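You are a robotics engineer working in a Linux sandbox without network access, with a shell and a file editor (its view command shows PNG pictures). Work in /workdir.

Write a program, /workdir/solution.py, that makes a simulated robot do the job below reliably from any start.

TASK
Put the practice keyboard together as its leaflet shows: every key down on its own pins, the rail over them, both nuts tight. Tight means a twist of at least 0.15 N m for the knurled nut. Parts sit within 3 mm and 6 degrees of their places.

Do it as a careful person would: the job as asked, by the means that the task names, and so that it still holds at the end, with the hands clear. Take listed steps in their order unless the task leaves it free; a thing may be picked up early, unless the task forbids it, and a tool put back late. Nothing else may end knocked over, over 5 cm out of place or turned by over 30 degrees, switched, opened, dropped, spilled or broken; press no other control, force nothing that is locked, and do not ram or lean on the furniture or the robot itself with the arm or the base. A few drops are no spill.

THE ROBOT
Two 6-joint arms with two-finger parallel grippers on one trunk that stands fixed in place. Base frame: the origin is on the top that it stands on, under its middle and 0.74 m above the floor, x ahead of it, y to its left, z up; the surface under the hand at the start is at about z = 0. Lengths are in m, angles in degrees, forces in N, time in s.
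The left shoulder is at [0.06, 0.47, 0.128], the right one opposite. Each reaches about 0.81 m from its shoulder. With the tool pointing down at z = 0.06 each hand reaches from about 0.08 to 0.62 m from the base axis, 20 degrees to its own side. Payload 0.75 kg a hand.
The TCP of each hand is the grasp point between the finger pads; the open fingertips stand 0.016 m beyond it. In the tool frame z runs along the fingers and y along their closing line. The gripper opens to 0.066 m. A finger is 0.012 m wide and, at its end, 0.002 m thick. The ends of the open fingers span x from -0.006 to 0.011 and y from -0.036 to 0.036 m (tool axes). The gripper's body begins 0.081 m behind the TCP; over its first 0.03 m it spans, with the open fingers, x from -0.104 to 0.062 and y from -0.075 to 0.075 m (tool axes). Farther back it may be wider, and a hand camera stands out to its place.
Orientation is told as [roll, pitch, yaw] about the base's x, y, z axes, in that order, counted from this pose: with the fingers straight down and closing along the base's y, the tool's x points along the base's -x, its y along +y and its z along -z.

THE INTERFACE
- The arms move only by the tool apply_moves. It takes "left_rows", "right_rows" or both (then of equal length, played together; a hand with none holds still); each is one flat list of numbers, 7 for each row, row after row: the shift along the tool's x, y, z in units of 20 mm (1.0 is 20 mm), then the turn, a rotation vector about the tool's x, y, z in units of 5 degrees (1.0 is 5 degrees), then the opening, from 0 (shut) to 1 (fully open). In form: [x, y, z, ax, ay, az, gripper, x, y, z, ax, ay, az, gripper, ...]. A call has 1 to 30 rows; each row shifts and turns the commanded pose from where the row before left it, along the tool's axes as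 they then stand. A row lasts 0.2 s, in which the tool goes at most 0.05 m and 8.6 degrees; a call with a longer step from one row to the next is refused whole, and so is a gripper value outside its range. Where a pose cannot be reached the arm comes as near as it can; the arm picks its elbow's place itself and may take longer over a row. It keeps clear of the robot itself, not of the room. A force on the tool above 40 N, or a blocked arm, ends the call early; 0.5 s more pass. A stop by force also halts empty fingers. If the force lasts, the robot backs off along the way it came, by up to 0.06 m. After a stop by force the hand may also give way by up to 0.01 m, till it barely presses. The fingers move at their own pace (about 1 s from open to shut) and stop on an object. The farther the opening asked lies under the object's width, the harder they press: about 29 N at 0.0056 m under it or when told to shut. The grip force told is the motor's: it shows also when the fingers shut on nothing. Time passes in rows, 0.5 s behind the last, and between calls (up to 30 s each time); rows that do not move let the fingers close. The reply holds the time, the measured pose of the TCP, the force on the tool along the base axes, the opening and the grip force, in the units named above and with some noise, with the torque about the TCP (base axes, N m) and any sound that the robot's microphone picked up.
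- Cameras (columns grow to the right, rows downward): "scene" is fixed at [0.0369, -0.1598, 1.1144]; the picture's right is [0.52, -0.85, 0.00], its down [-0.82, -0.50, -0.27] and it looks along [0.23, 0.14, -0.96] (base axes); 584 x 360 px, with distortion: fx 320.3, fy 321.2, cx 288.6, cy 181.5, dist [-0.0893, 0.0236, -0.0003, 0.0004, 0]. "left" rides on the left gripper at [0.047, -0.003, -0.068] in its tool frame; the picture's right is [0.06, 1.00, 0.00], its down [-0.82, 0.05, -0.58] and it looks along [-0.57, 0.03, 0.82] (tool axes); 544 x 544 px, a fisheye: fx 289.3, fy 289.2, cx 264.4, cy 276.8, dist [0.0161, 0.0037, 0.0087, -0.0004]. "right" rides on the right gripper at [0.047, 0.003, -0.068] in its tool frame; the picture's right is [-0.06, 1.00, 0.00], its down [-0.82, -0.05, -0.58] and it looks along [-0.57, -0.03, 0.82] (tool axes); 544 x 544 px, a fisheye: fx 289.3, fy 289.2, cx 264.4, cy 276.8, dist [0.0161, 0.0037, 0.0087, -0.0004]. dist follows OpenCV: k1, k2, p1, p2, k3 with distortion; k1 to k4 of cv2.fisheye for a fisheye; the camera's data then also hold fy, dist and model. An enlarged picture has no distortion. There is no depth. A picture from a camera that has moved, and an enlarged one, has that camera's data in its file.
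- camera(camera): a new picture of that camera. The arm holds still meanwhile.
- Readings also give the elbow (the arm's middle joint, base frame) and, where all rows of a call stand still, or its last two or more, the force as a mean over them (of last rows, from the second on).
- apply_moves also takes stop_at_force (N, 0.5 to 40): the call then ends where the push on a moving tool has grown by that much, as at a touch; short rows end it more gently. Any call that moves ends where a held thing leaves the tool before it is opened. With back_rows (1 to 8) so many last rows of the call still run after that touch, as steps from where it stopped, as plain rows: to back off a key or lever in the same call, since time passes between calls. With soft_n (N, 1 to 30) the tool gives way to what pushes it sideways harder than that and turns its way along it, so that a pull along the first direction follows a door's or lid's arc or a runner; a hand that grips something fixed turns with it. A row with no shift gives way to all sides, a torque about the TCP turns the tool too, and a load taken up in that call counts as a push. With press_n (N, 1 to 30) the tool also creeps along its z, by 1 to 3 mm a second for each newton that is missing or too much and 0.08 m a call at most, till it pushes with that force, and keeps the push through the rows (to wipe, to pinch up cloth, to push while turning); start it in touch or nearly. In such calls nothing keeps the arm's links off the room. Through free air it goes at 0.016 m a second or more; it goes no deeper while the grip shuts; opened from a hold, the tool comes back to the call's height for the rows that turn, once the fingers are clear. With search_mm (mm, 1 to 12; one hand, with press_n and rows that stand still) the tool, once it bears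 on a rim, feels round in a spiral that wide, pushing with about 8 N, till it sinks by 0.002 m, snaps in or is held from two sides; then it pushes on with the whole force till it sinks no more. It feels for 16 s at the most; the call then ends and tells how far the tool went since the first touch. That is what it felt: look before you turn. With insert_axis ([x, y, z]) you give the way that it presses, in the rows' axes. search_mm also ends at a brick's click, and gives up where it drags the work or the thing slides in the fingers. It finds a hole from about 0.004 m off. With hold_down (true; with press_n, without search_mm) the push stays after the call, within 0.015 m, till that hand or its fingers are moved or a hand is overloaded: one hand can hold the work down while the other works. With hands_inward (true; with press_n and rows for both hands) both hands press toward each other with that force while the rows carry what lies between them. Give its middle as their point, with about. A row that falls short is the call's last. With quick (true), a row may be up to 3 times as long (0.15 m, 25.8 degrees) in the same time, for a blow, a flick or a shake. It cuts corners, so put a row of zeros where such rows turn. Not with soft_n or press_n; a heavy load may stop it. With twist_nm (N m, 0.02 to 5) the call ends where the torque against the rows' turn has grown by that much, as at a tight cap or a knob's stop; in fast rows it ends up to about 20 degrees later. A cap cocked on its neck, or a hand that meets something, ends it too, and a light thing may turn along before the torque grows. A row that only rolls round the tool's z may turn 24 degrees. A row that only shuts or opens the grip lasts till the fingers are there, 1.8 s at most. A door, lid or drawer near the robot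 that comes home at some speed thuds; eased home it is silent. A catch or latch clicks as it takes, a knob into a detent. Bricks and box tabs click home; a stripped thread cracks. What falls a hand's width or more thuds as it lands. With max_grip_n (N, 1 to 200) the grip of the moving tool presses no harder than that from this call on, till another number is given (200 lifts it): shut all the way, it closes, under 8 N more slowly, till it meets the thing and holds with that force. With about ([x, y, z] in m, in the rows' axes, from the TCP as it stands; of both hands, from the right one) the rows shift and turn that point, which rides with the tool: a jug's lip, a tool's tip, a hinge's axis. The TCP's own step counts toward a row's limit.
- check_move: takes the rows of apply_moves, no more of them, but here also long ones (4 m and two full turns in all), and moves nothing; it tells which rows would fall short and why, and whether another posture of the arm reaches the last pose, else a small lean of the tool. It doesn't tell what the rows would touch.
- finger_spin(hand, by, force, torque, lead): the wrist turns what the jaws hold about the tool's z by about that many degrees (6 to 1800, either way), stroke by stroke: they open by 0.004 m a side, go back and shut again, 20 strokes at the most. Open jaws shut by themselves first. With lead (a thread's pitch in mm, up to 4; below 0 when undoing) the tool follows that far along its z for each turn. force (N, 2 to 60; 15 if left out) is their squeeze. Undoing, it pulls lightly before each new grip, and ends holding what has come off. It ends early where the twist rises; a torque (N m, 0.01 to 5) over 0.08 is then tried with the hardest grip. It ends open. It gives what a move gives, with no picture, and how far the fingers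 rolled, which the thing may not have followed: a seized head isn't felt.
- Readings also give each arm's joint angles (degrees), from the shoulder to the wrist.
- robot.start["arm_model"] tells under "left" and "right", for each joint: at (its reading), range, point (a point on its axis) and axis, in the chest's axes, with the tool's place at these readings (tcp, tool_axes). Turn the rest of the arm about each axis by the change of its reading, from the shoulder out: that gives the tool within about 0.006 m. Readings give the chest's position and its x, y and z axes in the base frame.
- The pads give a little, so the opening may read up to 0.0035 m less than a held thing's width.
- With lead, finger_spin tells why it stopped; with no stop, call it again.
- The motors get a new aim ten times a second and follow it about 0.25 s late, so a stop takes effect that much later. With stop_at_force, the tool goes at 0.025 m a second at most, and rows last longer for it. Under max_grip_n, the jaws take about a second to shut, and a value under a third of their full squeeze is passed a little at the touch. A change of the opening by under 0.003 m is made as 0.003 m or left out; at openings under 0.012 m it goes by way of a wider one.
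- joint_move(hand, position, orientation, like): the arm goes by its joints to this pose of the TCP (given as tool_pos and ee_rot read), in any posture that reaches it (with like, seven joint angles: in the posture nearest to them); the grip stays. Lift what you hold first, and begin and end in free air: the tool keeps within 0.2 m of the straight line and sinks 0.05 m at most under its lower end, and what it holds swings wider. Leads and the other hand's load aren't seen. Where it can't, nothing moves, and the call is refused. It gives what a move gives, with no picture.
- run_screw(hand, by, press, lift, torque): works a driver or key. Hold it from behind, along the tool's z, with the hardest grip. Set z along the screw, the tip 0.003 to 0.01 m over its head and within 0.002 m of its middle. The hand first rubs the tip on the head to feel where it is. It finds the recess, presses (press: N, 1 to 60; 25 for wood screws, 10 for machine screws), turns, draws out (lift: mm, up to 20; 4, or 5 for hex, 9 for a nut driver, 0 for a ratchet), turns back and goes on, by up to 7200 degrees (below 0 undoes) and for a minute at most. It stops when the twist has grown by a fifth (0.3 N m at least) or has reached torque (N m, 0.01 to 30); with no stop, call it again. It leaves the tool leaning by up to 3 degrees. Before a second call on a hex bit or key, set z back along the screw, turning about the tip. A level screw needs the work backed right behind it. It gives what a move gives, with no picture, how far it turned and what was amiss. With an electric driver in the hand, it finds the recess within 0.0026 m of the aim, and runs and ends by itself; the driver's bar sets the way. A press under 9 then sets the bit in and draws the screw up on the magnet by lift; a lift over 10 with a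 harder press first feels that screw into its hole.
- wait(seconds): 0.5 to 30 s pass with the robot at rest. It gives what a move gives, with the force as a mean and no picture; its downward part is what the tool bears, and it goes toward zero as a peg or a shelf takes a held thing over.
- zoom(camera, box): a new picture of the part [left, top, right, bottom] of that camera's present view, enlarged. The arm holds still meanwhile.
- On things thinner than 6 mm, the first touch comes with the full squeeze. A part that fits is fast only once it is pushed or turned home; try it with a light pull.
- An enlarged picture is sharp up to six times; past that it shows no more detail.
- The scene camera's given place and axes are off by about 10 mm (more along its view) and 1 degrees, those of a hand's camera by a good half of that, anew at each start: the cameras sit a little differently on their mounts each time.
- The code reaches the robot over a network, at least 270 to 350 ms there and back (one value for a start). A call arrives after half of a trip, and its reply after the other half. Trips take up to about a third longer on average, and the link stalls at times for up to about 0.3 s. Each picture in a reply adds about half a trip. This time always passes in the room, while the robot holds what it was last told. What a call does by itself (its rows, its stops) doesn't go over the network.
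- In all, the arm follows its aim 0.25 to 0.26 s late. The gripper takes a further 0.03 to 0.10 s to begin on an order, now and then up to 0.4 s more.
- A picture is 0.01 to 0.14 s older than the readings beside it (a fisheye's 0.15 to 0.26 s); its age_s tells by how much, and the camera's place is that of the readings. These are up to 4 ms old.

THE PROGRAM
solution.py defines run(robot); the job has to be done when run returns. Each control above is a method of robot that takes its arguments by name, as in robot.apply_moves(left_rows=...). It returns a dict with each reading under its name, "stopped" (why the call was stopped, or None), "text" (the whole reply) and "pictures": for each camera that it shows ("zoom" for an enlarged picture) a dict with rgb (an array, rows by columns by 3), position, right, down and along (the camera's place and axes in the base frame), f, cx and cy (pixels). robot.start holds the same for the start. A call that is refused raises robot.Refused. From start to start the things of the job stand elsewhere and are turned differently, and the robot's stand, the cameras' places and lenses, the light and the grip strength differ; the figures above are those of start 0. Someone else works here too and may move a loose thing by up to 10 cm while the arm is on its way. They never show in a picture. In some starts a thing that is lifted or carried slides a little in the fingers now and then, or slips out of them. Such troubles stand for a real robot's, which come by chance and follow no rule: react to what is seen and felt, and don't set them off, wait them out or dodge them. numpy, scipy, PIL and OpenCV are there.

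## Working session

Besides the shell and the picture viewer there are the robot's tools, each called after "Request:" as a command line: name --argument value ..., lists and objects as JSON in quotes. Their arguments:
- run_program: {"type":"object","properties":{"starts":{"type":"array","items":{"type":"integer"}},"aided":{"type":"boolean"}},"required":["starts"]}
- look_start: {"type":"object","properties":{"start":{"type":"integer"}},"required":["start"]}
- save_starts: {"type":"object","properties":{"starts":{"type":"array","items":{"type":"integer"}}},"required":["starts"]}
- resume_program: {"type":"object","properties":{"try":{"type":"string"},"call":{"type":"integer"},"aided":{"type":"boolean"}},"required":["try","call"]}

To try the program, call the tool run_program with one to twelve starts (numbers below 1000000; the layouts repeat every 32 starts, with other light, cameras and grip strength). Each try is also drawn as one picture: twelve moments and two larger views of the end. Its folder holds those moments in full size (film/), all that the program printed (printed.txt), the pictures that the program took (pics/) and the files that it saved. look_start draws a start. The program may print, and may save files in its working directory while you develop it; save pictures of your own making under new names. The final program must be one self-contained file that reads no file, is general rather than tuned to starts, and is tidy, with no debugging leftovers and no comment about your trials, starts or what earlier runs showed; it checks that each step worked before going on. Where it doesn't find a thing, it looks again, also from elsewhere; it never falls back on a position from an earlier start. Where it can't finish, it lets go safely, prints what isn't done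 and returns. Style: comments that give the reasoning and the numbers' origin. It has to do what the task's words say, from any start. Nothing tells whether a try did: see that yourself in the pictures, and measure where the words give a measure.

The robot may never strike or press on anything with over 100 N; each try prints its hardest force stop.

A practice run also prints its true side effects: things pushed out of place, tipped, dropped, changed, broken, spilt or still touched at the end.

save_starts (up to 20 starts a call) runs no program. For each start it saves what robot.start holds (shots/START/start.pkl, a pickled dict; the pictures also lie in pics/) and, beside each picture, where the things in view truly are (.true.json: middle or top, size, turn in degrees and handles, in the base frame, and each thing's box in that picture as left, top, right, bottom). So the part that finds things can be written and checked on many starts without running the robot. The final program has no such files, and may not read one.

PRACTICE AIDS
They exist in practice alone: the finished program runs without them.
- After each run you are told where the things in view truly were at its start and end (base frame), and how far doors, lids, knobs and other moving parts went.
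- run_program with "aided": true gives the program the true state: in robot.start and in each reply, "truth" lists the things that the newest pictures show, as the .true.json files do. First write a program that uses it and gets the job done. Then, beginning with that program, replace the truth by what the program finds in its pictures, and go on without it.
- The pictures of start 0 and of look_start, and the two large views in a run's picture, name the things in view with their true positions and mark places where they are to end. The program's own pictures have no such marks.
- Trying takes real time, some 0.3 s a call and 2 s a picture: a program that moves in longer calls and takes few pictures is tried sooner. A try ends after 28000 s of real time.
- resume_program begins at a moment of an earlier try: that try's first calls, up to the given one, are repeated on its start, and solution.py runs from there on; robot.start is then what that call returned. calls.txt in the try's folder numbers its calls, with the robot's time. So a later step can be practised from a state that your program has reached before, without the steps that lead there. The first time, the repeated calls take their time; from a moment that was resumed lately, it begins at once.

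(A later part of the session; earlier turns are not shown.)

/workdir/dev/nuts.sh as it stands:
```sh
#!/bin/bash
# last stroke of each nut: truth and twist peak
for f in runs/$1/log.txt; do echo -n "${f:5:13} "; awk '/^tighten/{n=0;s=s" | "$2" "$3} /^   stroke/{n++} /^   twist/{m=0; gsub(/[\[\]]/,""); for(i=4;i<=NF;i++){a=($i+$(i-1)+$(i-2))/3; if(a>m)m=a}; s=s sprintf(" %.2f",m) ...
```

Request:
run_program --starts '[221,251,261,263,266,267,269,271,272,274,284,286]' --aided true

```text
start 221: the program ran to its end; ended at 1706 s after 787 calls; force stops 0; side effects: none; picture: runs/032_start221/film.png
truly, at the start (base frame, m): key bed middle [0.247, -0.041, 0.038], turned 89.0 degrees; red dot key middle [0.22, -0.237, 0.009], turned -88.0 degrees; sharp key middle [0.35, 0.198, 0.014], turned -89.0 degrees; orange dot key middle [0.331, 0.433, 0.009], turned -116.0 degrees; sharp key middle [0.577, -0.378, 0.014], turned 72.0 degrees; yellow dot key middle [0.468, -0.015, 0.009], turned 1.0 degrees; green dot key middle [0.309, -0.445, 0.009], turned 91.0 degrees; sharp key middle [0.342, -0.487, 0.014], turned -87.0 degrees; teal dot key middle [0.318, 0.145, 0.009], turned -83.0 degrees; sharp key middle [0.279, 0.336, 0.014], turned -79.0 degrees; blue dot key middle [0.339, -0.192, 0.009], turned -90.0 degrees; sharp key middle [0.221, -0.322, 0.014], turned -80.0 degrees; purple dot key middle [0.294, -0.386, 0.009], turned -80.0 degrees; pink dot key middle [0.302, 0.252, 0.009], turned -95.0 degrees; key stop rail middle [0.482, 0.226, 0.006], turned -87.0 degrees; knurled nut middle [0.415, -0.118, 0.007], turned -21.0 degrees
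truly, at the end (base frame, m): key bed middle [0.247, -0.041, 0.038], turned 89.0 degrees; red dot key middle [0.243, -0.123, 0.033], turned 89.0 degrees; sharp key middle [0.221, 0.01, 0.038], turned 89.0 degrees; orange dot key middle [0.243, -0.1, 0.033], turned 89.0 degrees; sharp key middle [0.219, -0.044, 0.038], turned 89.0 degrees; yellow dot key middle [0.243, -0.077, 0.033], turned 89.0 degrees; green dot key middle [0.244, -0.053, 0.033], turned 89.0 degrees; sharp key middle [0.218, -0.086, 0.038], turned 89.0 degrees; teal dot key middle [0.244, -0.029, 0.033], turned 89.0 degrees; sharp key middle [0.219, -0.018, 0.038], turned 89.0 degrees; blue dot key middle [0.245, -0.006, 0.033], turned 89.0 degrees; sharp key middle [0.218, -0.114, 0.038], turned 89.0 degrees; purple dot key middle [0.246, 0.017, 0.033], turned 89.0 degrees; pink dot key middle [0.245, 0.041, 0.033], turned 89.0 degrees; key stop rail middle [0.217, -0.041, 0.055], turned 89.0 degrees; knurled nut middle [0.215, -0.149, 0.068], turned -173.0 degrees
The keyboard is together and both nuts are tight. @ 175
cpu 122

start 251: the program ran to its end; ended at 2142 s after 973 calls; force stops 0; side effects: none; picture: runs/032_start251/film.png
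truly, at the start (base frame, m): key bed middle [0.317, -0.231, 0.038], turned -90.0 degrees; red dot key middle [0.312, -0.497, 0.009], turned -87.0 degrees; sharp key middle [0.374, -0.012, 0.014], turned -92.0 degrees; orange dot key middle [0.236, 0.236, 0.009], turned -96.0 degrees; sharp key middle [0.387, -0.445, 0.014], turned -87.0 degrees; yellow dot key middle [0.201, 0.099, 0.009], turned -91.0 degrees; green dot key middle [0.232, -0.637, 0.009], turned -90.0 degrees; sharp key middle [0.477, -0.65, 0.014], turned -65.0 degrees; teal dot key middle [0.246, -0.056, 0.009], turned -88.0 degrees; sharp key middle [0.274, 0.159, 0.014], turned -84.0 degrees; blue dot key middle [0.358, -0.398, 0.009], turned -85.0 degrees; sharp key middle [0.345, -0.536, 0.014], turned -90.0 degrees; purple dot key middle [0.433, -0.578, 0.009], turned -89.0 degrees; pink dot key middle [0.255, 0.036, 0.009], turned -96.0 degrees; key stop rail middle [0.526, 0.178, 0.006], turned -77.0 degrees; knurled nut middle [0.469, -0.254, 0.007], turned -130.0 degrees
truly, at the end (base frame, m): key bed middle [0.315, -0.232, 0.038], turned -91.0 degrees; red dot key middle [0.319, -0.15, 0.033], turned -91.0 degrees; sharp key middle [0.343, -0.229, 0.038], turned -91.0 degrees; orange dot key middle [0.32, -0.173, 0.033], turned -90.0 degrees; sharp key middle [0.343, -0.283, 0.038], turned -90.0 degrees; yellow dot key middle [0.319, -0.197, 0.033], turned -90.0 degrees; green dot key middle [0.319, -0.221, 0.033], turned -90.0 degrees; sharp key middle [0.346, -0.187, 0.038], turned -90.0 degrees; teal dot key middle [0.318, -0.244, 0.033], turned -90.0 degrees; sharp key middle [0.343, -0.256, 0.038], turned -90.0 degrees; blue dot key middle [0.318, -0.267, 0.033], turned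 -91.0 degrees; sharp key middle [0.344, -0.16, 0.038], turned -90.0 degrees; purple dot key middle [0.319, -0.291, 0.033], turned -90.0 degrees; pink dot key middle [0.318, -0.315, 0.033], turned -91.0 degrees; key stop rail middle [0.346, -0.233, 0.055], turned 89.0 degrees; knurled nut middle [0.347, -0.124, 0.068], turned 67.0 degrees
orange: it is not where it was @ 49
orange: stopped in row 4 (right hand): the held thing left the tool; the commanded pose is now the measured on @ 55
sharp: stopped in row 10 (right hand): the held thing left the tool; the commanded pose is now the measured on @ 121
sharp: stopped in row 4 (right hand): the held thing left the tool; the commanded pose is now the measured one @ 127
The keyboard is together and both nuts are tight. @ 225
cpu 191

start 261: the program ran to its end; ended at 1767 s after 800 calls; force stops 0; side effects: none; picture: runs/032_start261/film.png
truly, at the start (base frame, m): key bed middle [0.287, -0.08, 0.038], turned 5.0 degrees; red dot key middle [0.252, -0.349, 0.009], turned -92.0 degrees; sharp key middle [0.281, 0.156, 0.014], turned -75.0 degrees; orange dot key middle [0.27, 0.335, 0.009], turned -90.0 degrees; sharp key middle [0.211, -0.283, 0.014], turned -88.0 degrees; yellow dot key middle [0.314, 0.403, 0.009], turned 105.0 degrees; green dot key middle [0.272, -0.441, 0.009], turned -98.0 degrees; sharp key middle [0.284, -0.525, 0.014], turned -101.0 degrees; teal dot key middle [0.223, 0.095, 0.009], turned -94.0 degrees; sharp key middle [0.259, 0.288, 0.014], turned -91.0 degrees; blue dot key middle [0.292, -0.241, 0.009], turned -89.0 degrees; sharp key middle [0.29, -0.393, 0.014], turned -91.0 degrees; purple dot key middle [0.518, -0.429, 0.009], turned 163.0 degrees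; pink dot key middle [0.274, 0.232, 0.009], turned -78.0 degrees; key stop rail middle [0.42, 0.224, 0.006], turned -92.0 degrees; knurled nut middle [0.421, -0.361, 0.007], turned -121.0 degrees
truly, at the end (base frame, m): key bed middle [0.288, -0.081, 0.038], turned 5.0 degrees; red dot key middle [0.206, -0.086, 0.033], turned 5.0 degrees; sharp key middle [0.335, -0.049, 0.038], turned 5.0 degrees; orange dot key middle [0.229, -0.084, 0.033], turned 5.0 degrees; sharp key middle [0.241, -0.058, 0.038], turned 5.0 degrees; yellow dot key middle [0.252, -0.081, 0.033], turned 5.0 degrees; green dot key middle [0.276, -0.08, 0.033], turned 5.0 degrees; sharp key middle [0.282, -0.054, 0.038], turned 5.0 degrees; teal dot key middle [0.298, -0.077, 0.033], turned 5.0 degrees; sharp key middle [0.309, -0.051, 0.038], turned 5.0 degrees; blue dot key middle [0.322, -0.076, 0.033], turned 5.0 degrees; sharp key middle [0.212, -0.06, 0.038], turned 5.0 degrees; purple dot key middle [0.346, -0.074, 0.033], turned 5.0 degrees; pink dot key middle [0.369, -0.07, 0.033], turned 5.0 degrees; key stop rail middle [0.284, -0.051, 0.055], turned -175.0 degrees; knurled nut middle [0.177, -0.06, 0.068], turned 108.0 degrees
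orange: stopped in row 7 (left hand): the held thing left the tool; the commanded pose is now the measured one @ 45
green: it is not where it was @ 64
The keyboard is together and both nuts are tight. @ 182
cpu 145

start 263: the program ran to its end; ended at 1906 s after 861 calls; force stops 0; side effects: none; picture: runs/032_start263/film.png
truly, at the start (base frame, m): key bed middle [0.326, -0.105, 0.038], turned 1.0 degrees; red dot key middle [0.325, -0.394, 0.009], turned -85.0 degrees; sharp key middle [0.316, 0.096, 0.014], turned -92.0 degrees; orange dot key middle [0.32, 0.285, 0.009], turned -90.0 degrees; sharp key middle [0.358, -0.331, 0.014], turned -88.0 degrees; yellow dot key middle [0.279, 0.348, 0.009], turned -78.0 degrees; green dot key middle [0.365, -0.535, 0.009], turned -93.0 degrees; sharp key middle [0.394, -0.592, 0.014], turned -84.0 degrees; teal dot key middle [0.215, 0.185, 0.009], turned -86.0 degrees; sharp key middle [0.329, 0.239, 0.014], turned -91.0 degrees; blue dot key middle [0.376, -0.277, 0.009], turned -96.0 degrees; sharp key middle [0.348, -0.436, 0.014], turned -90.0 degrees; purple dot key middle [0.299, -0.481, 0.009], turned -85.0 degrees; pink dot key middle [0.319, 0.132, 0.009], turned -90.0 degrees; key stop rail middle [0.513, 0.253, 0.006], turned 110.0 degrees; knurled nut middle [0.492, -0.472, 0.007], turned 11.0 degrees
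truly, at the end (base frame, m): key bed middle [0.326, -0.105, 0.038], turned 1.0 degrees; red dot key middle [0.243, -0.103, 0.033], turned 1.0 degrees; sharp key middle [0.349, -0.076, 0.038], turned 1.0 degrees; orange dot key middle [0.267, -0.102, 0.033], turned 1.0 degrees; sharp key middle [0.252, -0.077, 0.038], turned 1.0 degrees; yellow dot key middle [0.29, -0.101, 0.033], turned 1.0 degrees; green dot key middle [0.314, -0.102, 0.033], turned 1.0 degrees; sharp key middle [0.322, -0.077, 0.038], turned 0.0 degrees; teal dot key middle [0.337, -0.102, 0.033], turned 1.0 degrees; sharp key middle [0.376, -0.074, 0.038], turned 0.0 degrees; blue dot key middle [0.361, -0.101, 0.033], turned 1.0 degrees; sharp key middle [0.28, -0.077, 0.038], turned 1.0 degrees; purple dot key middle [0.385, -0.101, 0.033], turned 1.0 degrees; pink dot key middle [0.408, -0.1, 0.033], turned 1.0 degrees; key stop rail middle [0.326, -0.074, 0.055], turned -179.0 degrees; knurled nut middle [0.217, -0.075, 0.068], turned -118.0 degrees
teal: it is not where it was @ 66
The keyboard is together and both nuts are tight. @ 195
cpu 159

start 266: the program ran to its end; ended at 1729 s after 761 calls; force stops 0; side effects: none; picture: runs/032_start266/film.png
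truly, at the start (base frame, m): key bed middle [0.272, -0.031, 0.038], turned -177.0 degrees; red dot key middle [0.319, -0.303, 0.009], turned -96.0 degrees; sharp key middle [0.375, 0.185, 0.014], turned -82.0 degrees; orange dot key middle [0.378, 0.459, 0.009], turned -93.0 degrees; sharp key middle [0.291, -0.255, 0.014], turned -89.0 degrees; yellow dot key middle [0.285, 0.274, 0.009], turned -92.0 degrees; green dot key middle [0.292, -0.432, 0.009], turned -91.0 degrees; sharp key middle [0.321, -0.487, 0.014], turned -95.0 degrees; teal dot key middle [0.364, 0.137, 0.009], turned -91.0 degrees; sharp key middle [0.542, 0.379, 0.014], turned -172.0 degrees; blue dot key middle [0.295, -0.2, 0.009], turned -94.0 degrees; sharp key middle [0.562, -0.422, 0.014], turned -166.0 degrees; purple dot key middle [0.295, -0.378, 0.009], turned 83.0 degrees; pink dot key middle [0.303, 0.233, 0.009], turned -90.0 degrees; key stop rail middle [0.355, 0.387, 0.006], turned -5.0 degrees; knurled nut middle [0.589, -0.255, 0.007], turned -148.0 degrees
truly, at the end (base frame, m): key bed middle [0.271, -0.032, 0.038], turned -178.0 degrees; red dot key middle [0.353, -0.032, 0.033], turned -178.0 degrees; sharp key middle [0.276, -0.059, 0.038], turned -177.0 degrees; orange dot key middle [0.33, -0.033, 0.033], turned -178.0 degrees; sharp key middle [0.345, -0.057, 0.038], turned -178.0 degrees; yellow dot key middle [0.307, -0.033, 0.033], turned -178.0 degrees; green dot key middle [0.283, -0.034, 0.033], turned -178.0 degrees; sharp key middle [0.317, -0.059, 0.038], turned -178.0 degrees; teal dot key middle [0.259, -0.035, 0.033], turned -178.0 degrees; sharp key middle [0.25, -0.061, 0.038], turned -178.0 degrees; blue dot key middle [0.236, -0.037, 0.033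], turned -177.0 degrees; sharp key middle [0.222, -0.061, 0.038], turned -178.0 degrees; purple dot key middle [0.213, -0.038, 0.033], turned -178.0 degrees; pink dot key middle [0.19, -0.039, 0.033], turned -178.0 degrees; key stop rail middle [0.273, -0.064, 0.055], turned 2.0 degrees; knurled nut middle [0.165, -0.067, 0.068], turned 75.0 degrees
The keyboard is together and both nuts are tight. @ 171
cpu 115

start 267: the program ran to its end; ended at 2790 s after 1205 calls; force stops 0; side effects: none; picture: runs/032_start267/film.png
truly, at the start (base frame, m): key bed middle [0.3, -0.233, 0.038], turned -3.0 degrees; red dot key middle [0.305, -0.488, 0.009], turned -86.0 degrees; sharp key middle [0.331, -0.01, 0.014], turned -92.0 degrees; orange dot key middle [0.292, 0.196, 0.009], turned 84.0 degrees; sharp key middle [0.345, -0.442, 0.014], turned -90.0 degrees; yellow dot key middle [0.3, 0.083, 0.009], turned -90.0 degrees; green dot key middle [0.254, -0.638, 0.009], turned -89.0 degrees; sharp key middle [0.378, -0.688, 0.014], turned -102.0 degrees; teal dot key middle [0.299, -0.053, 0.009], turned -88.0 degrees; sharp key middle [0.454, 0.142, 0.014], turned -92.0 degrees; blue dot key middle [0.323, -0.404, 0.009], turned -93.0 degrees; sharp key middle [0.328, -0.534, 0.014], turned -88.0 degrees; purple dot key middle [0.264, -0.578, 0.009], turned -94.0 degrees; pink dot key middle [0.281, 0.033, 0.009], turned 93.0 degrees; key stop rail middle [0.467, -0.032, 0.006], turned -90.0 degrees; knurled nut middle [0.477, -0.555, 0.007], turned -73.0 degrees
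truly, at the end (base frame, m): key bed middle [0.3, -0.234, 0.038], turned -3.0 degrees; red dot key middle [0.218, -0.227, 0.033], turned -3.0 degrees; sharp key middle [0.257, -0.203, 0.038], turned -3.0 degrees; orange dot key middle [0.241, -0.226, 0.033], turned -2.0 degrees; sharp key middle [0.298, -0.206, 0.038], turned -3.0 degrees; yellow dot key middle [0.265, -0.229, 0.033], turned -3.0 degrees; green dot key middle [0.288, -0.23, 0.033], turned -3.0 degrees; sharp key middle [0.325, -0.207, 0.038], turned -2.0 degrees; teal dot key middle [0.312, -0.232, 0.033], turned -3.0 degrees; sharp key middle [0.352, -0.208, 0.038], turned -2.0 degrees; blue dot key middle [0.335, -0.233, 0.033], turned -2.0 degrees; sharp key middle [0.228, -0.202, 0.038], turned -2.0 degrees; purple dot key middle [0.359, -0.234, 0.033], turned -3.0 degrees; pink dot key middle [0.382, -0.235, 0.033], turned -2.0 degrees; key stop rail middle [0.302, -0.204, 0.055], turned -3.0 degrees; knurled nut middle [0.409, -0.208, 0.068], turned 119.0 degrees
orange: stopped in row 7 (right hand): the held thing left the tool; the commanded pose is now the measured on @ 49
green: stopped in row 10 (right hand): the held thing left the tool; the commanded pose is now the measured on @ 73
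pink: stopped in row 5 (right hand): the held thing left the tool; the commanded pose is now the measured one @ 122
sharp: stopped in row 6 (right hand): the held thing left the tool; the commanded pose is now the measured one @ 141
rail: it is not where it was @ 178
nut: stopped in row 5 (right hand): the held thing left the tool; the commanded pose is now the measured one @ 195
nut: the fingers closed to 0 mm @ 251
nut: the fingers closed to 0 mm @ 259
The keyboard is together and both nuts are tight. @ 288
cpu 370

start 269: the program ran to its end; ended at 1714 s after 804 calls; force stops 0; side effects: none; picture: runs/032_start269/film.png
truly, at the start (base frame, m): key bed middle [0.321, -0.023, 0.038], turned -88.0 degrees; red dot key middle [0.314, -0.285, 0.009], turned -86.0 degrees; sharp key middle [0.345, 0.192, 0.014], turned -90.0 degrees; orange dot key middle [0.429, 0.442, 0.009], turned -103.0 degrees; sharp key middle [0.369, -0.236, 0.014], turned -88.0 degrees; yellow dot key middle [0.269, 0.276, 0.009], turned -90.0 degrees; green dot key middle [0.33, -0.445, 0.009], turned -87.0 degrees; sharp key middle [0.351, -0.492, 0.014], turned 96.0 degrees; teal dot key middle [0.324, 0.141, 0.009], turned -83.0 degrees; sharp key middle [0.305, 0.33, 0.014], turned -103.0 degrees; blue dot key middle [0.341, -0.187, 0.009], turned -97.0 degrees; sharp key middle [0.363, -0.34, 0.014], turned -87.0 degrees; purple dot key middle [0.328, -0.386, 0.009], turned -94.0 degrees; pink dot key middle [0.319, 0.232, 0.009], turned -90.0 degrees; key stop rail middle [0.57, 0.274, 0.006], turned 169.0 degrees; knurled nut middle [0.586, -0.327, 0.007], turned 143.0 degrees
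truly, at the end (base frame, m): key bed middle [0.32, -0.023, 0.038], turned -88.0 degrees; red dot key middle [0.321, 0.06, 0.033], turned -88.0 degrees; sharp key middle [0.347, 0.023, 0.038], turned -88.0 degrees; orange dot key middle [0.321, 0.036, 0.033], turned -88.0 degrees; sharp key middle [0.349, -0.045, 0.038], turned -88.0 degrees; yellow dot key middle [0.322, 0.013, 0.033], turned -88.0 degrees; green dot key middle [0.324, -0.011, 0.033], turned -88.0 degrees; sharp key middle [0.351, -0.073, 0.038], turned -89.0 degrees; teal dot key middle [0.323, -0.034, 0.033], turned -88.0 degrees; sharp key middle [0.346, 0.051, 0.038], turned -88.0 degrees; blue dot key middle [0.325, -0.058, 0.033], turned -88.0 degrees; sharp key middle [0.348, -0.018, 0.038], turned -88.0 degrees; purple dot key middle [0.327, -0.081, 0.033], turned -88.0 degrees; pink dot key middle [0.327, -0.105, 0.033], turned -88.0 degrees; key stop rail middle [0.351, -0.023, 0.055], turned 92.0 degrees; knurled nut middle [0.348, 0.086, 0.068], turned -157.0 degrees
The keyboard is together and both nuts are tight. @ 183
cpu 116

start 271: the program ran to its end; ended at 1902 s after 881 calls; force stops 0; side effects: none; picture: runs/032_start271/film.png
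truly, at the start (base frame, m): key bed middle [0.252, -0.223, 0.038], turned 81.0 degrees; red dot key middle [0.305, -0.481, 0.009], turned -88.0 degrees; sharp key middle [0.275, 0.103, 0.014], turned -88.0 degrees; orange dot key middle [0.263, 0.163, 0.009], turned -92.0 degrees; sharp key middle [0.334, -0.435, 0.014], turned 97.0 degrees; yellow dot key middle [0.529, 0.167, 0.009], turned 160.0 degrees; green dot key middle [0.244, -0.666, 0.009], turned 81.0 degrees; sharp key middle [0.585, -0.533, 0.014], turned -25.0 degrees; teal dot key middle [0.283, -0.057, 0.009], turned -89.0 degrees; sharp key middle [0.227, 0.22, 0.014], turned -102.0 degrees; blue dot key middle [0.32, -0.393, 0.009], turned -90.0 degrees; sharp key middle [0.305, -0.53, 0.014], turned -84.0 degrees; purple dot key middle [0.305, -0.577, 0.009], turned -89.0 degrees; pink dot key middle [0.288, 0.008, 0.009], turned -101.0 degrees; key stop rail middle [0.424, -0.217, 0.006], turned -88.0 degrees; knurled nut middle [0.399, -0.653, 0.007], turned 75.0 degrees
truly, at the end (base frame, m): key bed middle [0.252, -0.224, 0.038], turned 81.0 degrees; red dot key middle [0.235, -0.305, 0.033], turned 81.0 degrees; sharp key middle [0.228, -0.196, 0.038], turned 81.0 degrees; orange dot key middle [0.24, -0.281, 0.033], turned 81.0 degrees; sharp key middle [0.224, -0.222, 0.038], turned 81.0 degrees; yellow dot key middle [0.244, -0.258, 0.033], turned 81.0 degrees; green dot key middle [0.247, -0.234, 0.033], turned 81.0 degrees; sharp key middle [0.217, -0.264, 0.038], turned 81.0 degrees; teal dot key middle [0.251, -0.211, 0.033], turned 81.0 degrees; sharp key middle [0.233, -0.169, 0.038], turned 81.0 degrees; blue dot key middle [0.255, -0.188, 0.033], turned 81.0 degrees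; sharp key middle [0.212, -0.291, 0.038], turned 81.0 degrees; purple dot key middle [0.258, -0.165, 0.033], turned 81.0 degrees; pink dot key middle [0.263, -0.142, 0.033], turned 80.0 degrees; key stop rail middle [0.222, -0.219, 0.055], turned 81.0 degrees; knurled nut middle [0.239, -0.112, 0.068], turned -85.0 degrees
The keyboard is together and both nuts are tight. @ 189
cpu 133

start 272: the program ran to its end; ended at 1765 s after 813 calls; force stops 0; side effects: none; picture: runs/032_start272/film.png
truly, at the start (base frame, m): key bed middle [0.366, -0.223, 0.038], turned -89.0 degrees; red dot key middle [0.303, -0.5, 0.009], turned -90.0 degrees; sharp key middle [0.326, -0.015, 0.014], turned 89.0 degrees; orange dot key middle [0.271, 0.246, 0.009], turned -75.0 degrees; sharp key middle [0.345, -0.442, 0.014], turned -90.0 degrees; yellow dot key middle [0.288, 0.078, 0.009], turned -90.0 degrees; green dot key middle [0.228, -0.657, 0.009], turned -86.0 degrees; sharp key middle [0.514, -0.497, 0.014], turned -91.0 degrees; teal dot key middle [0.332, -0.057, 0.009], turned -92.0 degrees; sharp key middle [0.349, 0.164, 0.014], turned -90.0 degrees; blue dot key middle [0.273, -0.398, 0.009], turned -96.0 degrees; sharp key middle [0.352, -0.54, 0.014], turned -89.0 degrees; purple dot key middle [0.24, -0.587, 0.009], turned -93.0 degrees; pink dot key middle [0.313, 0.028, 0.009], turned -94.0 degrees; key stop rail middle [0.571, 0.118, 0.006], turned 122.0 degrees; knurled nut middle [0.484, -0.645, 0.007], turned 119.0 degrees
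truly, at the end (base frame, m): key bed middle [0.366, -0.223, 0.038], turned -89.0 degrees; red dot key middle [0.369, -0.141, 0.033], turned -90.0 degrees; sharp key middle [0.394, -0.22, 0.038], turned -90.0 degrees; orange dot key middle [0.368, -0.164, 0.033], turned -90.0 degrees; sharp key middle [0.396, -0.247, 0.038], turned -89.0 degrees; yellow dot key middle [0.369, -0.188, 0.033], turned -89.0 degrees; green dot key middle [0.369, -0.211, 0.033], turned -89.0 degrees; sharp key middle [0.394, -0.178, 0.038], turned -89.0 degrees; teal dot key middle [0.369, -0.235, 0.033], turned -89.0 degrees; sharp key middle [0.395, -0.273, 0.038], turned -89.0 degrees; blue dot key middle [0.37, -0.258, 0.033], turned -89.0 degrees; sharp key middle [0.394, -0.15, 0.038], turned -90.0 degrees; purple dot key middle [0.37, -0.282, 0.033], turned -89.0 degrees; pink dot key middle [0.371, -0.305, 0.033], turned -90.0 degrees; key stop rail middle [0.397, -0.223, 0.055], turned -89.0 degrees; knurled nut middle [0.396, -0.115, 0.068], turned -60.0 degrees
orange: it is not where it was @ 49
The keyboard is together and both nuts are tight. @ 183
cpu 156

start 274: the program ran to its end; ended at 1807 s after 871 calls; force stops 0; side effects: none; picture: runs/032_start274/film.png
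truly, at the start (base frame, m): key bed middle [0.286, -0.122, 0.038], turned -89.0 degrees; red dot key middle [0.311, -0.393, 0.009], turned -90.0 degrees; sharp key middle [0.272, 0.083, 0.014], turned -86.0 degrees; orange dot key middle [0.214, 0.336, 0.009], turned -73.0 degrees; sharp key middle [0.269, -0.337, 0.014], turned -96.0 degrees; yellow dot key middle [0.326, 0.222, 0.009], turned -97.0 degrees; green dot key middle [0.289, -0.535, 0.009], turned -89.0 degrees; sharp key middle [0.254, -0.587, 0.014], turned -77.0 degrees; teal dot key middle [0.299, 0.039, 0.009], turned -88.0 degrees; sharp key middle [0.603, 0.176, 0.014], turned 34.0 degrees; blue dot key middle [0.311, -0.288, 0.009], turned -90.0 degrees; sharp key middle [0.277, -0.465, 0.014], turned -62.0 degrees; purple dot key middle [0.522, -0.518, 0.009], turned 35.0 degrees; pink dot key middle [0.293, 0.148, 0.009], turned -79.0 degrees; key stop rail middle [0.477, 0.171, 0.006], turned -91.0 degrees; knurled nut middle [0.571, -0.387, 0.007], turned 102.0 degrees
truly, at the end (base frame, m): key bed middle [0.285, -0.123, 0.038], turned -89.0 degrees; red dot key middle [0.287, -0.041, 0.033], turned -89.0 degrees; sharp key middle [0.313, -0.147, 0.038], turned -90.0 degrees; orange dot key middle [0.288, -0.065, 0.033], turned -89.0 degrees; sharp key middle [0.312, -0.05, 0.038], turned -90.0 degrees; yellow dot key middle [0.287, -0.088, 0.033], turned -89.0 degrees; green dot key middle [0.288, -0.112, 0.033], turned -90.0 degrees; sharp key middle [0.312, -0.079, 0.038], turned -89.0 degrees; teal dot key middle [0.289, -0.135, 0.033], turned -89.0 degrees; sharp key middle [0.313, -0.174, 0.038], turned -90.0 degrees; blue dot key middle [0.289, -0.159, 0.033], turned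 -89.0 degrees; sharp key middle [0.312, -0.12, 0.038], turned -89.0 degrees; purple dot key middle [0.288, -0.183, 0.033], turned -89.0 degrees; pink dot key middle [0.288, -0.206, 0.033], turned -89.0 degrees; key stop rail middle [0.316, -0.124, 0.055], turned 91.0 degrees; knurled nut middle [0.317, -0.231, 0.068], turned -128.0 degrees
The keyboard is together and both nuts are tight. @ 190
cpu 121

start 284: the program ran to its end; ended at 2174 s after 1015 calls; force stops 0; side effects: none; picture: runs/032_start284/film.png
truly, at the start (base frame, m): key bed middle [0.323, -0.017, 0.038], turned -8.0 degrees; red dot key middle [0.272, -0.3, 0.009], turned -82.0 degrees; sharp key middle [0.336, 0.202, 0.014], turned -87.0 degrees; orange dot key middle [0.402, 0.455, 0.009], turned -98.0 degrees; sharp key middle [0.284, -0.245, 0.014], turned 86.0 degrees; yellow dot key middle [0.215, 0.3, 0.009], turned -90.0 degrees; green dot key middle [0.332, -0.435, 0.009], turned -92.0 degrees; sharp key middle [0.322, -0.476, 0.014], turned -88.0 degrees; teal dot key middle [0.306, 0.15, 0.009], turned -88.0 degrees; sharp key middle [0.333, 0.377, 0.014], turned -86.0 degrees; blue dot key middle [0.328, -0.195, 0.009], turned -95.0 degrees; sharp key middle [0.583, -0.354, 0.014], turned -174.0 degrees; purple dot key middle [0.288, -0.373, 0.009], turned -99.0 degrees; pink dot key middle [0.234, 0.248, 0.009], turned -95.0 degrees; key stop rail middle [0.468, 0.257, 0.006], turned -95.0 degrees; knurled nut middle [0.418, -0.253, 0.007], turned 28.0 degrees
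truly, at the end (base frame, m): key bed middle [0.322, -0.023, 0.038], turned -10.0 degrees; red dot key middle [0.241, -0.005, 0.033], turned -10.0 degrees; sharp key middle [0.35, 0.0, 0.038], turned -10.0 degrees; orange dot key middle [0.264, -0.008, 0.033], turned -10.0 degrees; sharp key middle [0.283, 0.014, 0.038], turned -10.0 degrees; yellow dot key middle [0.287, -0.014, 0.033], turned -10.0 degrees; green dot key middle [0.31, -0.018, 0.033], turned -10.0 degrees; sharp key middle [0.323, 0.005, 0.038], turned -10.0 degrees; teal dot key middle [0.334, -0.022, 0.033], turned -10.0 degrees; sharp key middle [0.255, 0.019, 0.038], turned -10.0 degrees; blue dot key middle [0.357, -0.026, 0.033], turned -10.0 degrees; sharp key middle [0.376, -0.004, 0.038], turned -10.0 degrees; purple dot key middle [0.38, -0.031, 0.033], turned -10.0 degrees; pink dot key middle [0.403, -0.035, 0.033], turned -10.0 degrees; key stop rail middle [0.328, 0.006, 0.055], turned -10.0 degrees; knurled nut middle [0.221, 0.027, 0.068], turned -125.0 degrees
The keyboard is together and both nuts are tight. @ 193
cpu 124

start 286: the program ran to its end; ended at 1823 s after 856 calls; force stops 0; side effects: none; picture: runs/032_start286/film.png
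truly, at the start (base frame, m): key bed middle [0.335, -0.224, 0.038], turned -89.0 degrees; red dot key middle [0.338, -0.479, 0.009], turned -91.0 degrees; sharp key middle [0.345, -0.008, 0.014], turned -90.0 degrees; orange dot key middle [0.451, 0.22, 0.009], turned -96.0 degrees; sharp key middle [0.323, -0.439, 0.014], turned -89.0 degrees; yellow dot key middle [0.31, 0.076, 0.009], turned -91.0 degrees; green dot key middle [0.249, -0.628, 0.009], turned -88.0 degrees; sharp key middle [0.319, -0.692, 0.014], turned 91.0 degrees; teal dot key middle [0.3, -0.05, 0.009], turned -94.0 degrees; sharp key middle [0.307, 0.149, 0.014], turned -93.0 degrees; blue dot key middle [0.29, -0.389, 0.009], turned -82.0 degrees; sharp key middle [0.346, -0.538, 0.014], turned -88.0 degrees; purple dot key middle [0.248, -0.579, 0.009], turned -90.0 degrees; pink dot key middle [0.305, 0.03, 0.009], turned -88.0 degrees; key stop rail middle [0.587, 0.077, 0.006], turned -166.0 degrees; knurled nut middle [0.542, -0.578, 0.007], turned 76.0 degrees
truly, at the end (base frame, m): key bed middle [0.334, -0.225, 0.038], turned -89.0 degrees; red dot key middle [0.337, -0.142, 0.033], turned -89.0 degrees; sharp key middle [0.362, -0.248, 0.038], turned -90.0 degrees; orange dot key middle [0.336, -0.166, 0.033], turned -90.0 degrees; sharp key middle [0.362, -0.18, 0.038], turned -89.0 degrees; yellow dot key middle [0.337, -0.189, 0.033], turned -89.0 degrees; green dot key middle [0.337, -0.213, 0.033], turned -89.0 degrees; sharp key middle [0.364, -0.221, 0.038], turned -90.0 degrees; teal dot key middle [0.337, -0.237, 0.033], turned -89.0 degrees; sharp key middle [0.363, -0.275, 0.038], turned -89.0 degrees; blue dot key middle [0.337, -0.26, 0.033], turned -89.0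 degrees; sharp key middle [0.361, -0.151, 0.038], turned -90.0 degrees; purple dot key middle [0.338, -0.283, 0.033], turned -89.0 degrees; pink dot key middle [0.337, -0.306, 0.033], turned -89.0 degrees; key stop rail middle [0.365, -0.224, 0.055], turned -90.0 degrees; knurled nut middle [0.364, -0.116, 0.068], turned -98.0 degrees
rail: stopped in row 1 (left hand): the held thing left the tool; the commanded pose is now the measured one @ 139
rail: it is not where it was @ 144
The keyboard is together and both nuts are tight. @ 197
cpu 151
```

```bash
cd /workdir; bash dev/nuts.sh '032_*' | cut -c1-170; grep -c RETRY runs/032_*/log.txt | tr '\n' ' '; echo; grep -c PROD runs/032_*/log.txt | tr '\n' ' '; echo; sed -n '/nut: stopped/,$p' runs/032_start267/log.txt | grep -v "anchor\|peck\|stroke\|grip \|  bed" | cut -c1-170 | head -70
```

```text
032_start221/  | right 45 0.32 0.30 n8 [0.215, -0.149, 0.068], | right 46 0.32 0.34 0.35 n9 [0.215, -0.149, 0.068],
032_start251/  | right 45 0.32 0.35 n9 [0.347, -0.123, 0.068], | right 46 0.31 0.30 n8 [0.347, -0.124, 0.068],
032_start261/  | left 46 0.32 0.39 n8 [0.176, -0.06, 0.068], | right 27 0.31 0.30 n14 [0.177, -0.06, 0.068],
032_start263/  | left 46 0.32 0.34 n8 [0.217, -0.075, 0.068], | right 46 0.33 0.34 n8 [0.217, -0.075, 0.068],
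032_start266/  | right 45 0.31 0.34 n8 [0.589, -0.255, 0.007], | right 46 0.33 0.36 n8 [0.165, -0.067, 0.068],
032_start267/  | right 45 0.34 0.33 n8 [0.427, -0.535, 0.007], | right 46 0.32 0.35 n8 [0.409, -0.208, 0.068],
032_start269/  | left 46 0.35 0.35 n8 [0.348, 0.087, 0.068], | right 45 0.32 0.35 n9 [0.348, 0.086, 0.068],
032_start271/  | right 42 0.32 0.31 n9 [0.399, -0.653, 0.007], | right 46 0.32 0.31 n8 [0.239, -0.112, 0.068],
032_start272/  | right 45 0.32 0.35 n8 [0.396, -0.115, 0.068], | right 46 0.32 0.30 n8 [0.396, -0.115, 0.068],
032_start274/  | left 46 0.30 0.29 n8 [0.571, -0.387, 0.007], | right 46 0.36 0.28 n8 [0.317, -0.231, 0.068],
032_start284/  | left 46 0.32 0.38 n8 [0.22, 0.028, 0.068], | right 15 0.32 0.33 0.34 0.37 n27 [0.221, 0.027, 0.068],
032_start286/  | right 46 0.31 0.33 n8 [0.364, -0.116, 0.068], | right 45 0.30 0.30 n8 [0.364, -0.116, 0.068],
runs/032_start221/log.txt:0 runs/032_start251/log.txt:0 runs/032_start261/log.txt:0 runs/032_start263/log.txt:0 runs/032_start266/log.txt:0 runs/032_start267/log.txt:0 runs/032_start269/log.txt:0 runs/032_start271/log.txt:1 runs/032_start272/log.txt:0 runs/032_start274/log.txt:0 runs/032_start284/log.txt:2 runs/032_start286/log.txt:0 
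runs/032_start221/log.txt:0 runs/032_start251/log.txt:0 runs/032_start261/log.txt:0 runs/032_start263/log.txt:0 runs/032_start266/log.txt:1 runs/032_start267/log.txt:0 runs/032_start269/log.txt:0 runs/032_start271/log.txt:0 runs/032_start272/log.txt:0 runs/032_start274/log.txt:0 runs/032_start284/log.txt:0 runs/032_start286/log.txt:1 
nut: stopped in row 5 (right hand): the held thing left the tool; the commanded pose is now the measured one
  review nut 1.00 [ 0.96  0.01 -0.27  0.17 -0.33  0.  ]
  found nut [ 425.68 -532.56   13.87] 180 180 tilt 180 err 3
nut right 0/90/-20/0 (array([197.87, -51.03]), 10) t 1674.2
  sight 198 1.00 [-0.41 -1.01  0.63 -0.16  0.3   0.01] 
  sight 199 0.97 [-0.43 -0.31  0.47  0.07 -0.04  0.  ] 
  down -0.8 -0.2 -0.3
  width 22.2 23.5
  held 200 0.58 3 [ 0.02 -0.41  0.55  0.01 -0.01 -0.  ]
  held 201 0.83 3 [-0.01 -0.2   0.13  0.   -0.01  0.  ]
nut right 0/0/0/0 goal t 1716.9
  sight 202 0.89 [-1.57  1.83 -1.66  0.    0.08  0.02] 
  sight 203 0.97 [-0.34 -0.19 -0.49  0.    0.06  0.  ] 
  down 0.3 -0.2 -0.1
  width 22.2 23.5
  held 204 0.85 3 [ 1.04 -0.02  0.36 -0.01  0.01  0.  ]
  held 205 0.60 3 [ 0.09  0.26 -0.05  0.01  0.01  0.  ]
  held 206 0.65 3 [ 0.36 -0.07 -0.49  0.   -0.02 -0.  ]
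  settled [-0.4   0.34 20.92] ([0.427, -0.535, 0.007], 180, -162.0)
  pushed 1 [-0.41  0.14  4.81] 43 right
  held 207 0.90 1 [ 0.49 -0.19 -0.54  0.01  0.02 -0.  ]
  off [ 0.67  0.73  2.4  -0.09 -3.16 52.85] [-1.5, -2.4, 0.1] ([0.427, -0.535, 0.007], 180, -162.0)
  SEATED 208 0.84 [-0.93 -0.13  4.34  1.11 -0.2   0.25] ([0.427, -0.535, 0.007], 180, -162.0)
tighten right 45 -1.0 t 1778.6
   twist [0.   0.   0.09 0.14 0.26 0.32 0.31 0.39]
   twist [ 0.    0.   -0.07  0.02  0.09  0.2   0.24  0.25  0.35  0.38]
  SEATED 217 0.65 [-1.92 -0.42  0.34  0.41 -0.02 -0.03] ([0.427, -0.535, 0.007], 180, -162.0)
FREE nut right 180 1/-30/40/0 14.0 False
  sight 218 1.00 [-0.72  0.91 -0.61  0.01 -0.01 -0.  ] 
  sight 219 0.98 [ 0.27 -0.36  0.01 -0.    0.08  0.  ] 
  down 0.4 1.2 -1.5
  width 23.8 23.5
  held 220 0.68 3 [-0.03 -0.04 -0.48  0.01  0.01 -0.  ]
  held 221 0.04 7 [ 0.68  0.08 -0.25  0.    0.    0.  ]
  found nut [274.28 -51.8   11.75] -3 90 tilt 90 err 8
FREE nut right 90 0/180/-50/0 14.0 False
  sight 249 0.55 [ 0.52 -6.16  5.66  1.73 -0.01 -0.  ] 
  sight 250 0.45 [ 1.12  0.34  4.02  0.15  0.03 -0.  ] 
  down 0.0 -0.3 0.6
  width 0.0 23.5
nut: the fingers closed to 0 mm
  found nut [272.74 -56.49   6.42] -2 90 tilt 90 err 4
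FREE nut right 90 0/180/-50/0 14.0 False
  sight 257 0.62 [ 0.77 -0.22  6.39  0.49 -0.01 -0.  ] 
  sight 258 0.49 [0.99 0.63 4.   0.01 0.02 0.  ] 
  down 0.3 0.4 0.4
  width 0.0 23.5
nut: the fingers closed to 0 mm
  found nut [273.73 -56.06   7.98] -23 90 tilt 84 err 5
FREE nut right 90 0/0/40/0 14.0 False
  sight 265 0.55 [-0.6   1.42  1.72 -1.28  0.55  0.01] 
  sight 266 0.69 [-0.63  1.07 -0.16 -1.3   1.15 -0.01] 
  down 0.5 0.2 -0.4
  width 22.2 23.5
  held 267 0.55 3 [-0.57 -0.86 -0.77  0.    0.02 -0.  ]
  held 268 0.15 7 [ 0.6   0.13 -1.25  0.    0.03  0.  ]
  found nut [ 137.79 -221.11   -3.79] 0 0 tilt 0 err 4
nut right 0/0/0/0 goal t 2498.9
  sight 272 0.98 [-0.55 -1.04 -0.61 -0.03  0.02  0.  ] 
  sight 273 0.99 [-0.32  0.35 -0.49 -0.02  0.03 -0.  ] 
  down 0.8 0.8 0.5
  width 22.2 23.5
  held 274 0.87 1 [ 0.29  0.2  -0.04 -0.01  0.   -0.  ]
  held 275 0.68 3 [ 0.17 -0.02  0.08 -0.01 -0.04 -0.  ]
  held 276 0.89 1 [ 0.09  0.06 -0.16  0.   -0.04 -0.  ]
  settled [ 0.03 -0.54 19.06] ([0.409, -0.209, 0.087], 1, 131.0)
  pushed 1 [-0.05  0.65  6.21] 22 right
  held 277 0.90 1 [ 0.3  -0.11  0.56  0.01 -0.01 -0.  ]
  off [ 0.24 -0.61  4.55 -0.23 -2.21 45.03] [-3.5, -2.9, 0.9] ([0.41, -0.208, 0.073], 0, 176.0)
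  SEATED 278 0.81 [-0.53 -0.43  4.85  0.63 -0.29 -0.05] ([0.41, -0.208, 0.073], 0, 176.0)
```

```bash
cd /workdir; sed -n '/^rail /,$p' runs/032_start284/log.txt | grep -v "anchor\|track" | awk '/peck/{n++; if(n%6)next} {print}' | cut -c1-170 | head -90
```

```text
rail left 0/90/0/0 goal t 933.8
  sight 131 0.89 [-1.18 -0.12  0.01 -0.11 -0.01 -0.11] 
  sight 132 0.86 [ 0.31 -0.09  0.64 -0.02 -0.01  0.09] 
  down 0.1 -0.2 1.1
  width 20.9 22
  held 133 0.99 1 [-0.34  0.04  0.02  0.09  0.01 -0.05]
  held 134 0.79 3 [-0.02  0.02 -0.07  0.04  0.   -0.02]
  bed 134 ['0.71'] [-0.03  0.62 -0.15 -0.29 -0.37  0.13]
  held 135 0.91 1 [ 0.12 -0.04 -0.31 -0.29 -0.   -0.17]
  bed 135 ['0.65'] [ 0.26  0.26 -0.1  -0.32 -0.34  0.07]
  settled [-1.19  0.3  30.09] ([0.326, 0.014, 0.086], 0, -8.0)
   rub 0 [ 0.33 -0.68 15.25] [0.9, -0.5, 2.1]
   rub 0 [ 0.96 -0.95  7.87] [1.2, -2.6, 2.5]
  held 136 0.91 1 [ 0.03  0.08 -0.2   0.23  0.01 -0.19]
  bed 136 ['0.63'] [ 0.11 -0.13 -0.33 -0.4  -0.29  0.04]
  off [-0.87 -0.75  7.93  0.37 -0.14 -0.09] [1.2, -2.6, 2.5] ([0.328, 0.012, 0.064], 0, -8.0)
  bed 137 ['0.64'] [-0.1   0.25 -0.45 -0.3  -0.14  0.01]
  SEATED 137 0.85 [-0.67 -0.07 -0.9  -0.31 -0.04 -0.24] ([0.328, 0.012, 0.055], 0, -8.0)
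nut right 0/0/0/0 goal t 1025.5
  sight 138 0.97 [ 1.26  0.27 -0.52 -0.01  0.03  0.01] 
  sight 139 0.99 [-0.01  0.29 -0.33  0.    0.04  0.  ] 
  down -0.1 1.3 -0.7
  width 22.1 23.5
  held 140 0.83 3 [1.53 0.47 0.21 0.01 0.01 0.  ]
  held 141 0.82 3 [ 0.88 -0.06 -2.36 -0.01  0.04 -0.  ]
  bed 141 ['0.59'] [0.34 0.24 0.33 0.18 0.11 0.11]
  held 142 0.83 3 [ 0.06 -0.09 -0.24 -0.01  0.04 -0.  ]
  bed 142 ['0.55'] [ 0.17 -0.01  0.57  0.23  0.14  0.06]
  settled [ 0.1   0.46 18.76] ([0.221, 0.028, 0.088], 7, -111.0)
  pushed 2 [-0.8  -0.58  4.32] 54 right
  held 143 0.90 1 [-1.1   0.07  0.49  0.01 -0.01  0.  ]
  bed 143 ['0.57'] [-0.11  0.29  0.31  0.3   0.18  0.11]
  off [-0.51  0.39  3.22  0.17 -1.67 45.33] [0.0, -0.8, 3.5] ([0.22, 0.028, 0.073], 0, -66.0)
  bed 144 ['0.53'] [ 0.02 -0.25  0.09  0.24 -0.03 -0.22]
  SEATED 144 0.85 [-1.03  0.02  5.2   0.53 -0.26  0.22] ([0.22, 0.028, 0.073], 0, -66.0)
tighten left 46 -1.0 t 1091.3
  bed 145 ['0.43', '0.39'] [-0.88  0.63 -0.41  0.5  -0.19  0.15]
   grip 22.3 [-0.58 -0.36  0.04] ([0.22, 0.028, 0.073], 0, -71.0)
   stroke 1210.3 q6 157 None [0.0, -0.23, -0.02] [0.58 0.81 5.66] ([0.22, 0.028, 0.072], 0, -26.0) 0
  bed 146 ['0.40', '0.38'] [ 0.14  0.54 -0.64  0.43 -0.42 -0.05]
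   grip 22.1 [-0.44 -0.39  1.28] ([0.22, 0.028, 0.072], 0, -26.0)
   stroke 1233.6 q6 157 None [0.08, -0.12, 0.05] [0.   0.61 4.95] ([0.22, 0.028, 0.071], 0, 18.0) 0
  bed 147 ['0.44', '0.42'] [-0.06  0.61 -0.39  0.1  -0.4   0.32]
   grip 22.1 [ 0.5  -0.4   1.58] ([0.22, 0.028, 0.071], 0, 18.0)
   stroke 1256.2 q6 157 None [0.03, -0.19, 0.02] [ 0.86 -0.54  4.39] ([0.22, 0.028, 0.07], 0, 63.0) 0
  bed 148 ['0.43', '0.43'] [-0.08  0.24  0.02 -0.02 -0.4   0.  ]
   grip 22.1 [ 0.52 -0.45 -0.19] ([0.22, 0.028, 0.07], 0, 63.0)
   stroke 1280.1 q6 157 None [0.3, -0.04, 0.04] [ 0.47 -0.3   6.39] ([0.22, 0.028, 0.07], 0, 108.0) 0
  bed 149 ['0.43', '0.43'] [-0.04 -0.15 -0.34  0.04 -0.43 -0.04]
   grip 22.1 [ 0.55 -0.48  0.88] ([0.22, 0.028, 0.07], 0, 108.0)
   stroke 1302.6 q6 157 None [0.23, -0.19, 0.04] [ 0.39 -0.42  5.11] ([0.22, 0.028, 0.069], 0, 153.0) 0
  bed 150 ['0.44', '0.44'] [ 0.12 -0.2  -0.25  0.19 -0.35  0.  ]
   grip 22.1 [-0.74 -0.3   1.68] ([0.22, 0.028, 0.069], 0, 153.0)
   stroke 1324.5 q6 110 stopped in row 11 (left hand): the torque grew by the amount asked; the commanded pose is now the measured one [-0.2, -0.05, -0.24] [-0.11  0.13  
  bed 151 ['0.41', '0.41'] [ 0.2   0.97 -0.55 -0.1  -0.58 -0.11]
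   grip 22.4 [-1.06 -0.16  1.99] ([0.22, 0.028, 0.068], 0, -115.0)
   twist [0.   0.   0.27 0.27 0.33 0.35]
   stroke 1347.0 q6 -152 None [0.24, 0.17, 0.35] [0.34 1.06 5.04] ([0.22, 0.028, 0.068], 0, -120.0) 1
  bed 152 ['0.44', '0.44'] [ 0.06  1.06 -0.52 -0.52 -0.68 -0.02]
   grip 22.4 [-0.67 -0.07  0.4 ] ([0.22, 0.028, 0.068], 0, -121.0)
   twist [0.   0.   0.07 0.18 0.3  0.41 0.42]
   stroke 1360.8 q6 -151 None [-0.13, 0.03, 0.42] [0.45 0.76 6.41] ([0.22, 0.028, 0.068], 0, -122.0) 2
  bed 153 ['0.45', '0.44'] [ 0.14 -0.97 -0.68 -0.12 -0.48 -0.12]
  SEATED 153 0.87 [ 1.3   0.81  0.11 -0.58  0.18  0.12] ([0.22, 0.028, 0.068], 0, -123.0)
nut right 0/60/-20/0 goal t 1178.0
  sight 154 0.99 [ 0.54  0.06 -0.75 -0.02  0.03  0.02] 
  sight 155 0.95 [-0.11  0.56 -0.57  0.   -0.02  0.  ] 
  down -0.0 0.9 0.3
  width 22.1 23.5
  held 156 0.88 1 [-0.41  0.05  0.27  0.01  0.    0.  ]
  held 157 0.56 3 [ 0.22  0.54 -0.34  0.01 -0.   -0.  ]
  bed 157 ['0.41', '0.47'] [-0.01 -4.93 -0.16  0.07  0.38 -0.76]
  held 158 0.64 3 [ 0.05  0.16 -0.14  0.02 -0.01  0.  ]
  bed 158 ['0.44', '0.45'] [-0.21 -0.08 -0.51  0.09  0.41  0.06]
  settled [-0.66  0.36 19.08] ([0.22, 0.028, 0.068], 0, -123.0)
   peck 2 [ 0.04 -0.42] [ 0.87 -0.83 13.49] 4.8
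   peck 8 [0.8  0.29] [ 1.73 -1.19 13.46] 5.2
   peck 14 [-0.65  0.92] [ 2.26  0.13 13.16] 10.2
  held 159 0.63 3 [-0.05 -0.04  0.2   0.04 -0.02  0.  ]
  bed 159 ['0.46'] [-0.32  0.21 -0.47  0.13  0.43  0.1 ]
  off [-1.43 -1.89 13.43  0.34 -0.2  -1.87] [2.0, 0.2, 6.8] ([0.22, 0.028, 0.068], 0, -123.0)
  RETRY False
  held 160 0.62 3 [ 0.   -0.18  0.16  0.04 -0.02 -0.  ]
  bed 160 ['0.46'] [ 0.15  0.17 -0.65  0.16  0.44 -0.02]
  settled [ 0.34 -0.81 20.41] ([0.22, 0.028, 0.068], 0, -123.0)
   peck 4 [-0.75 -0.13] [ 2.26  0.04 13.72] 6.8
   peck 10 [ 0.51 -1.09] [ 0.63 -2.92 13.6 ] 5.8
  held 161 0.62 3 [-0.08 -0.05  0.16  0.05 -0.02  0.  ]
  bed 161 ['0.47'] [-0.22 -0.2  -0.46  0.19  0.46  0.02]
  off [-1.35 -3.08 13.7  -0.19 -2.38 -3.98] [-0.3, -0.8, 6.8] ([0.22, 0.028, 0.068], 0, -123.0)
```

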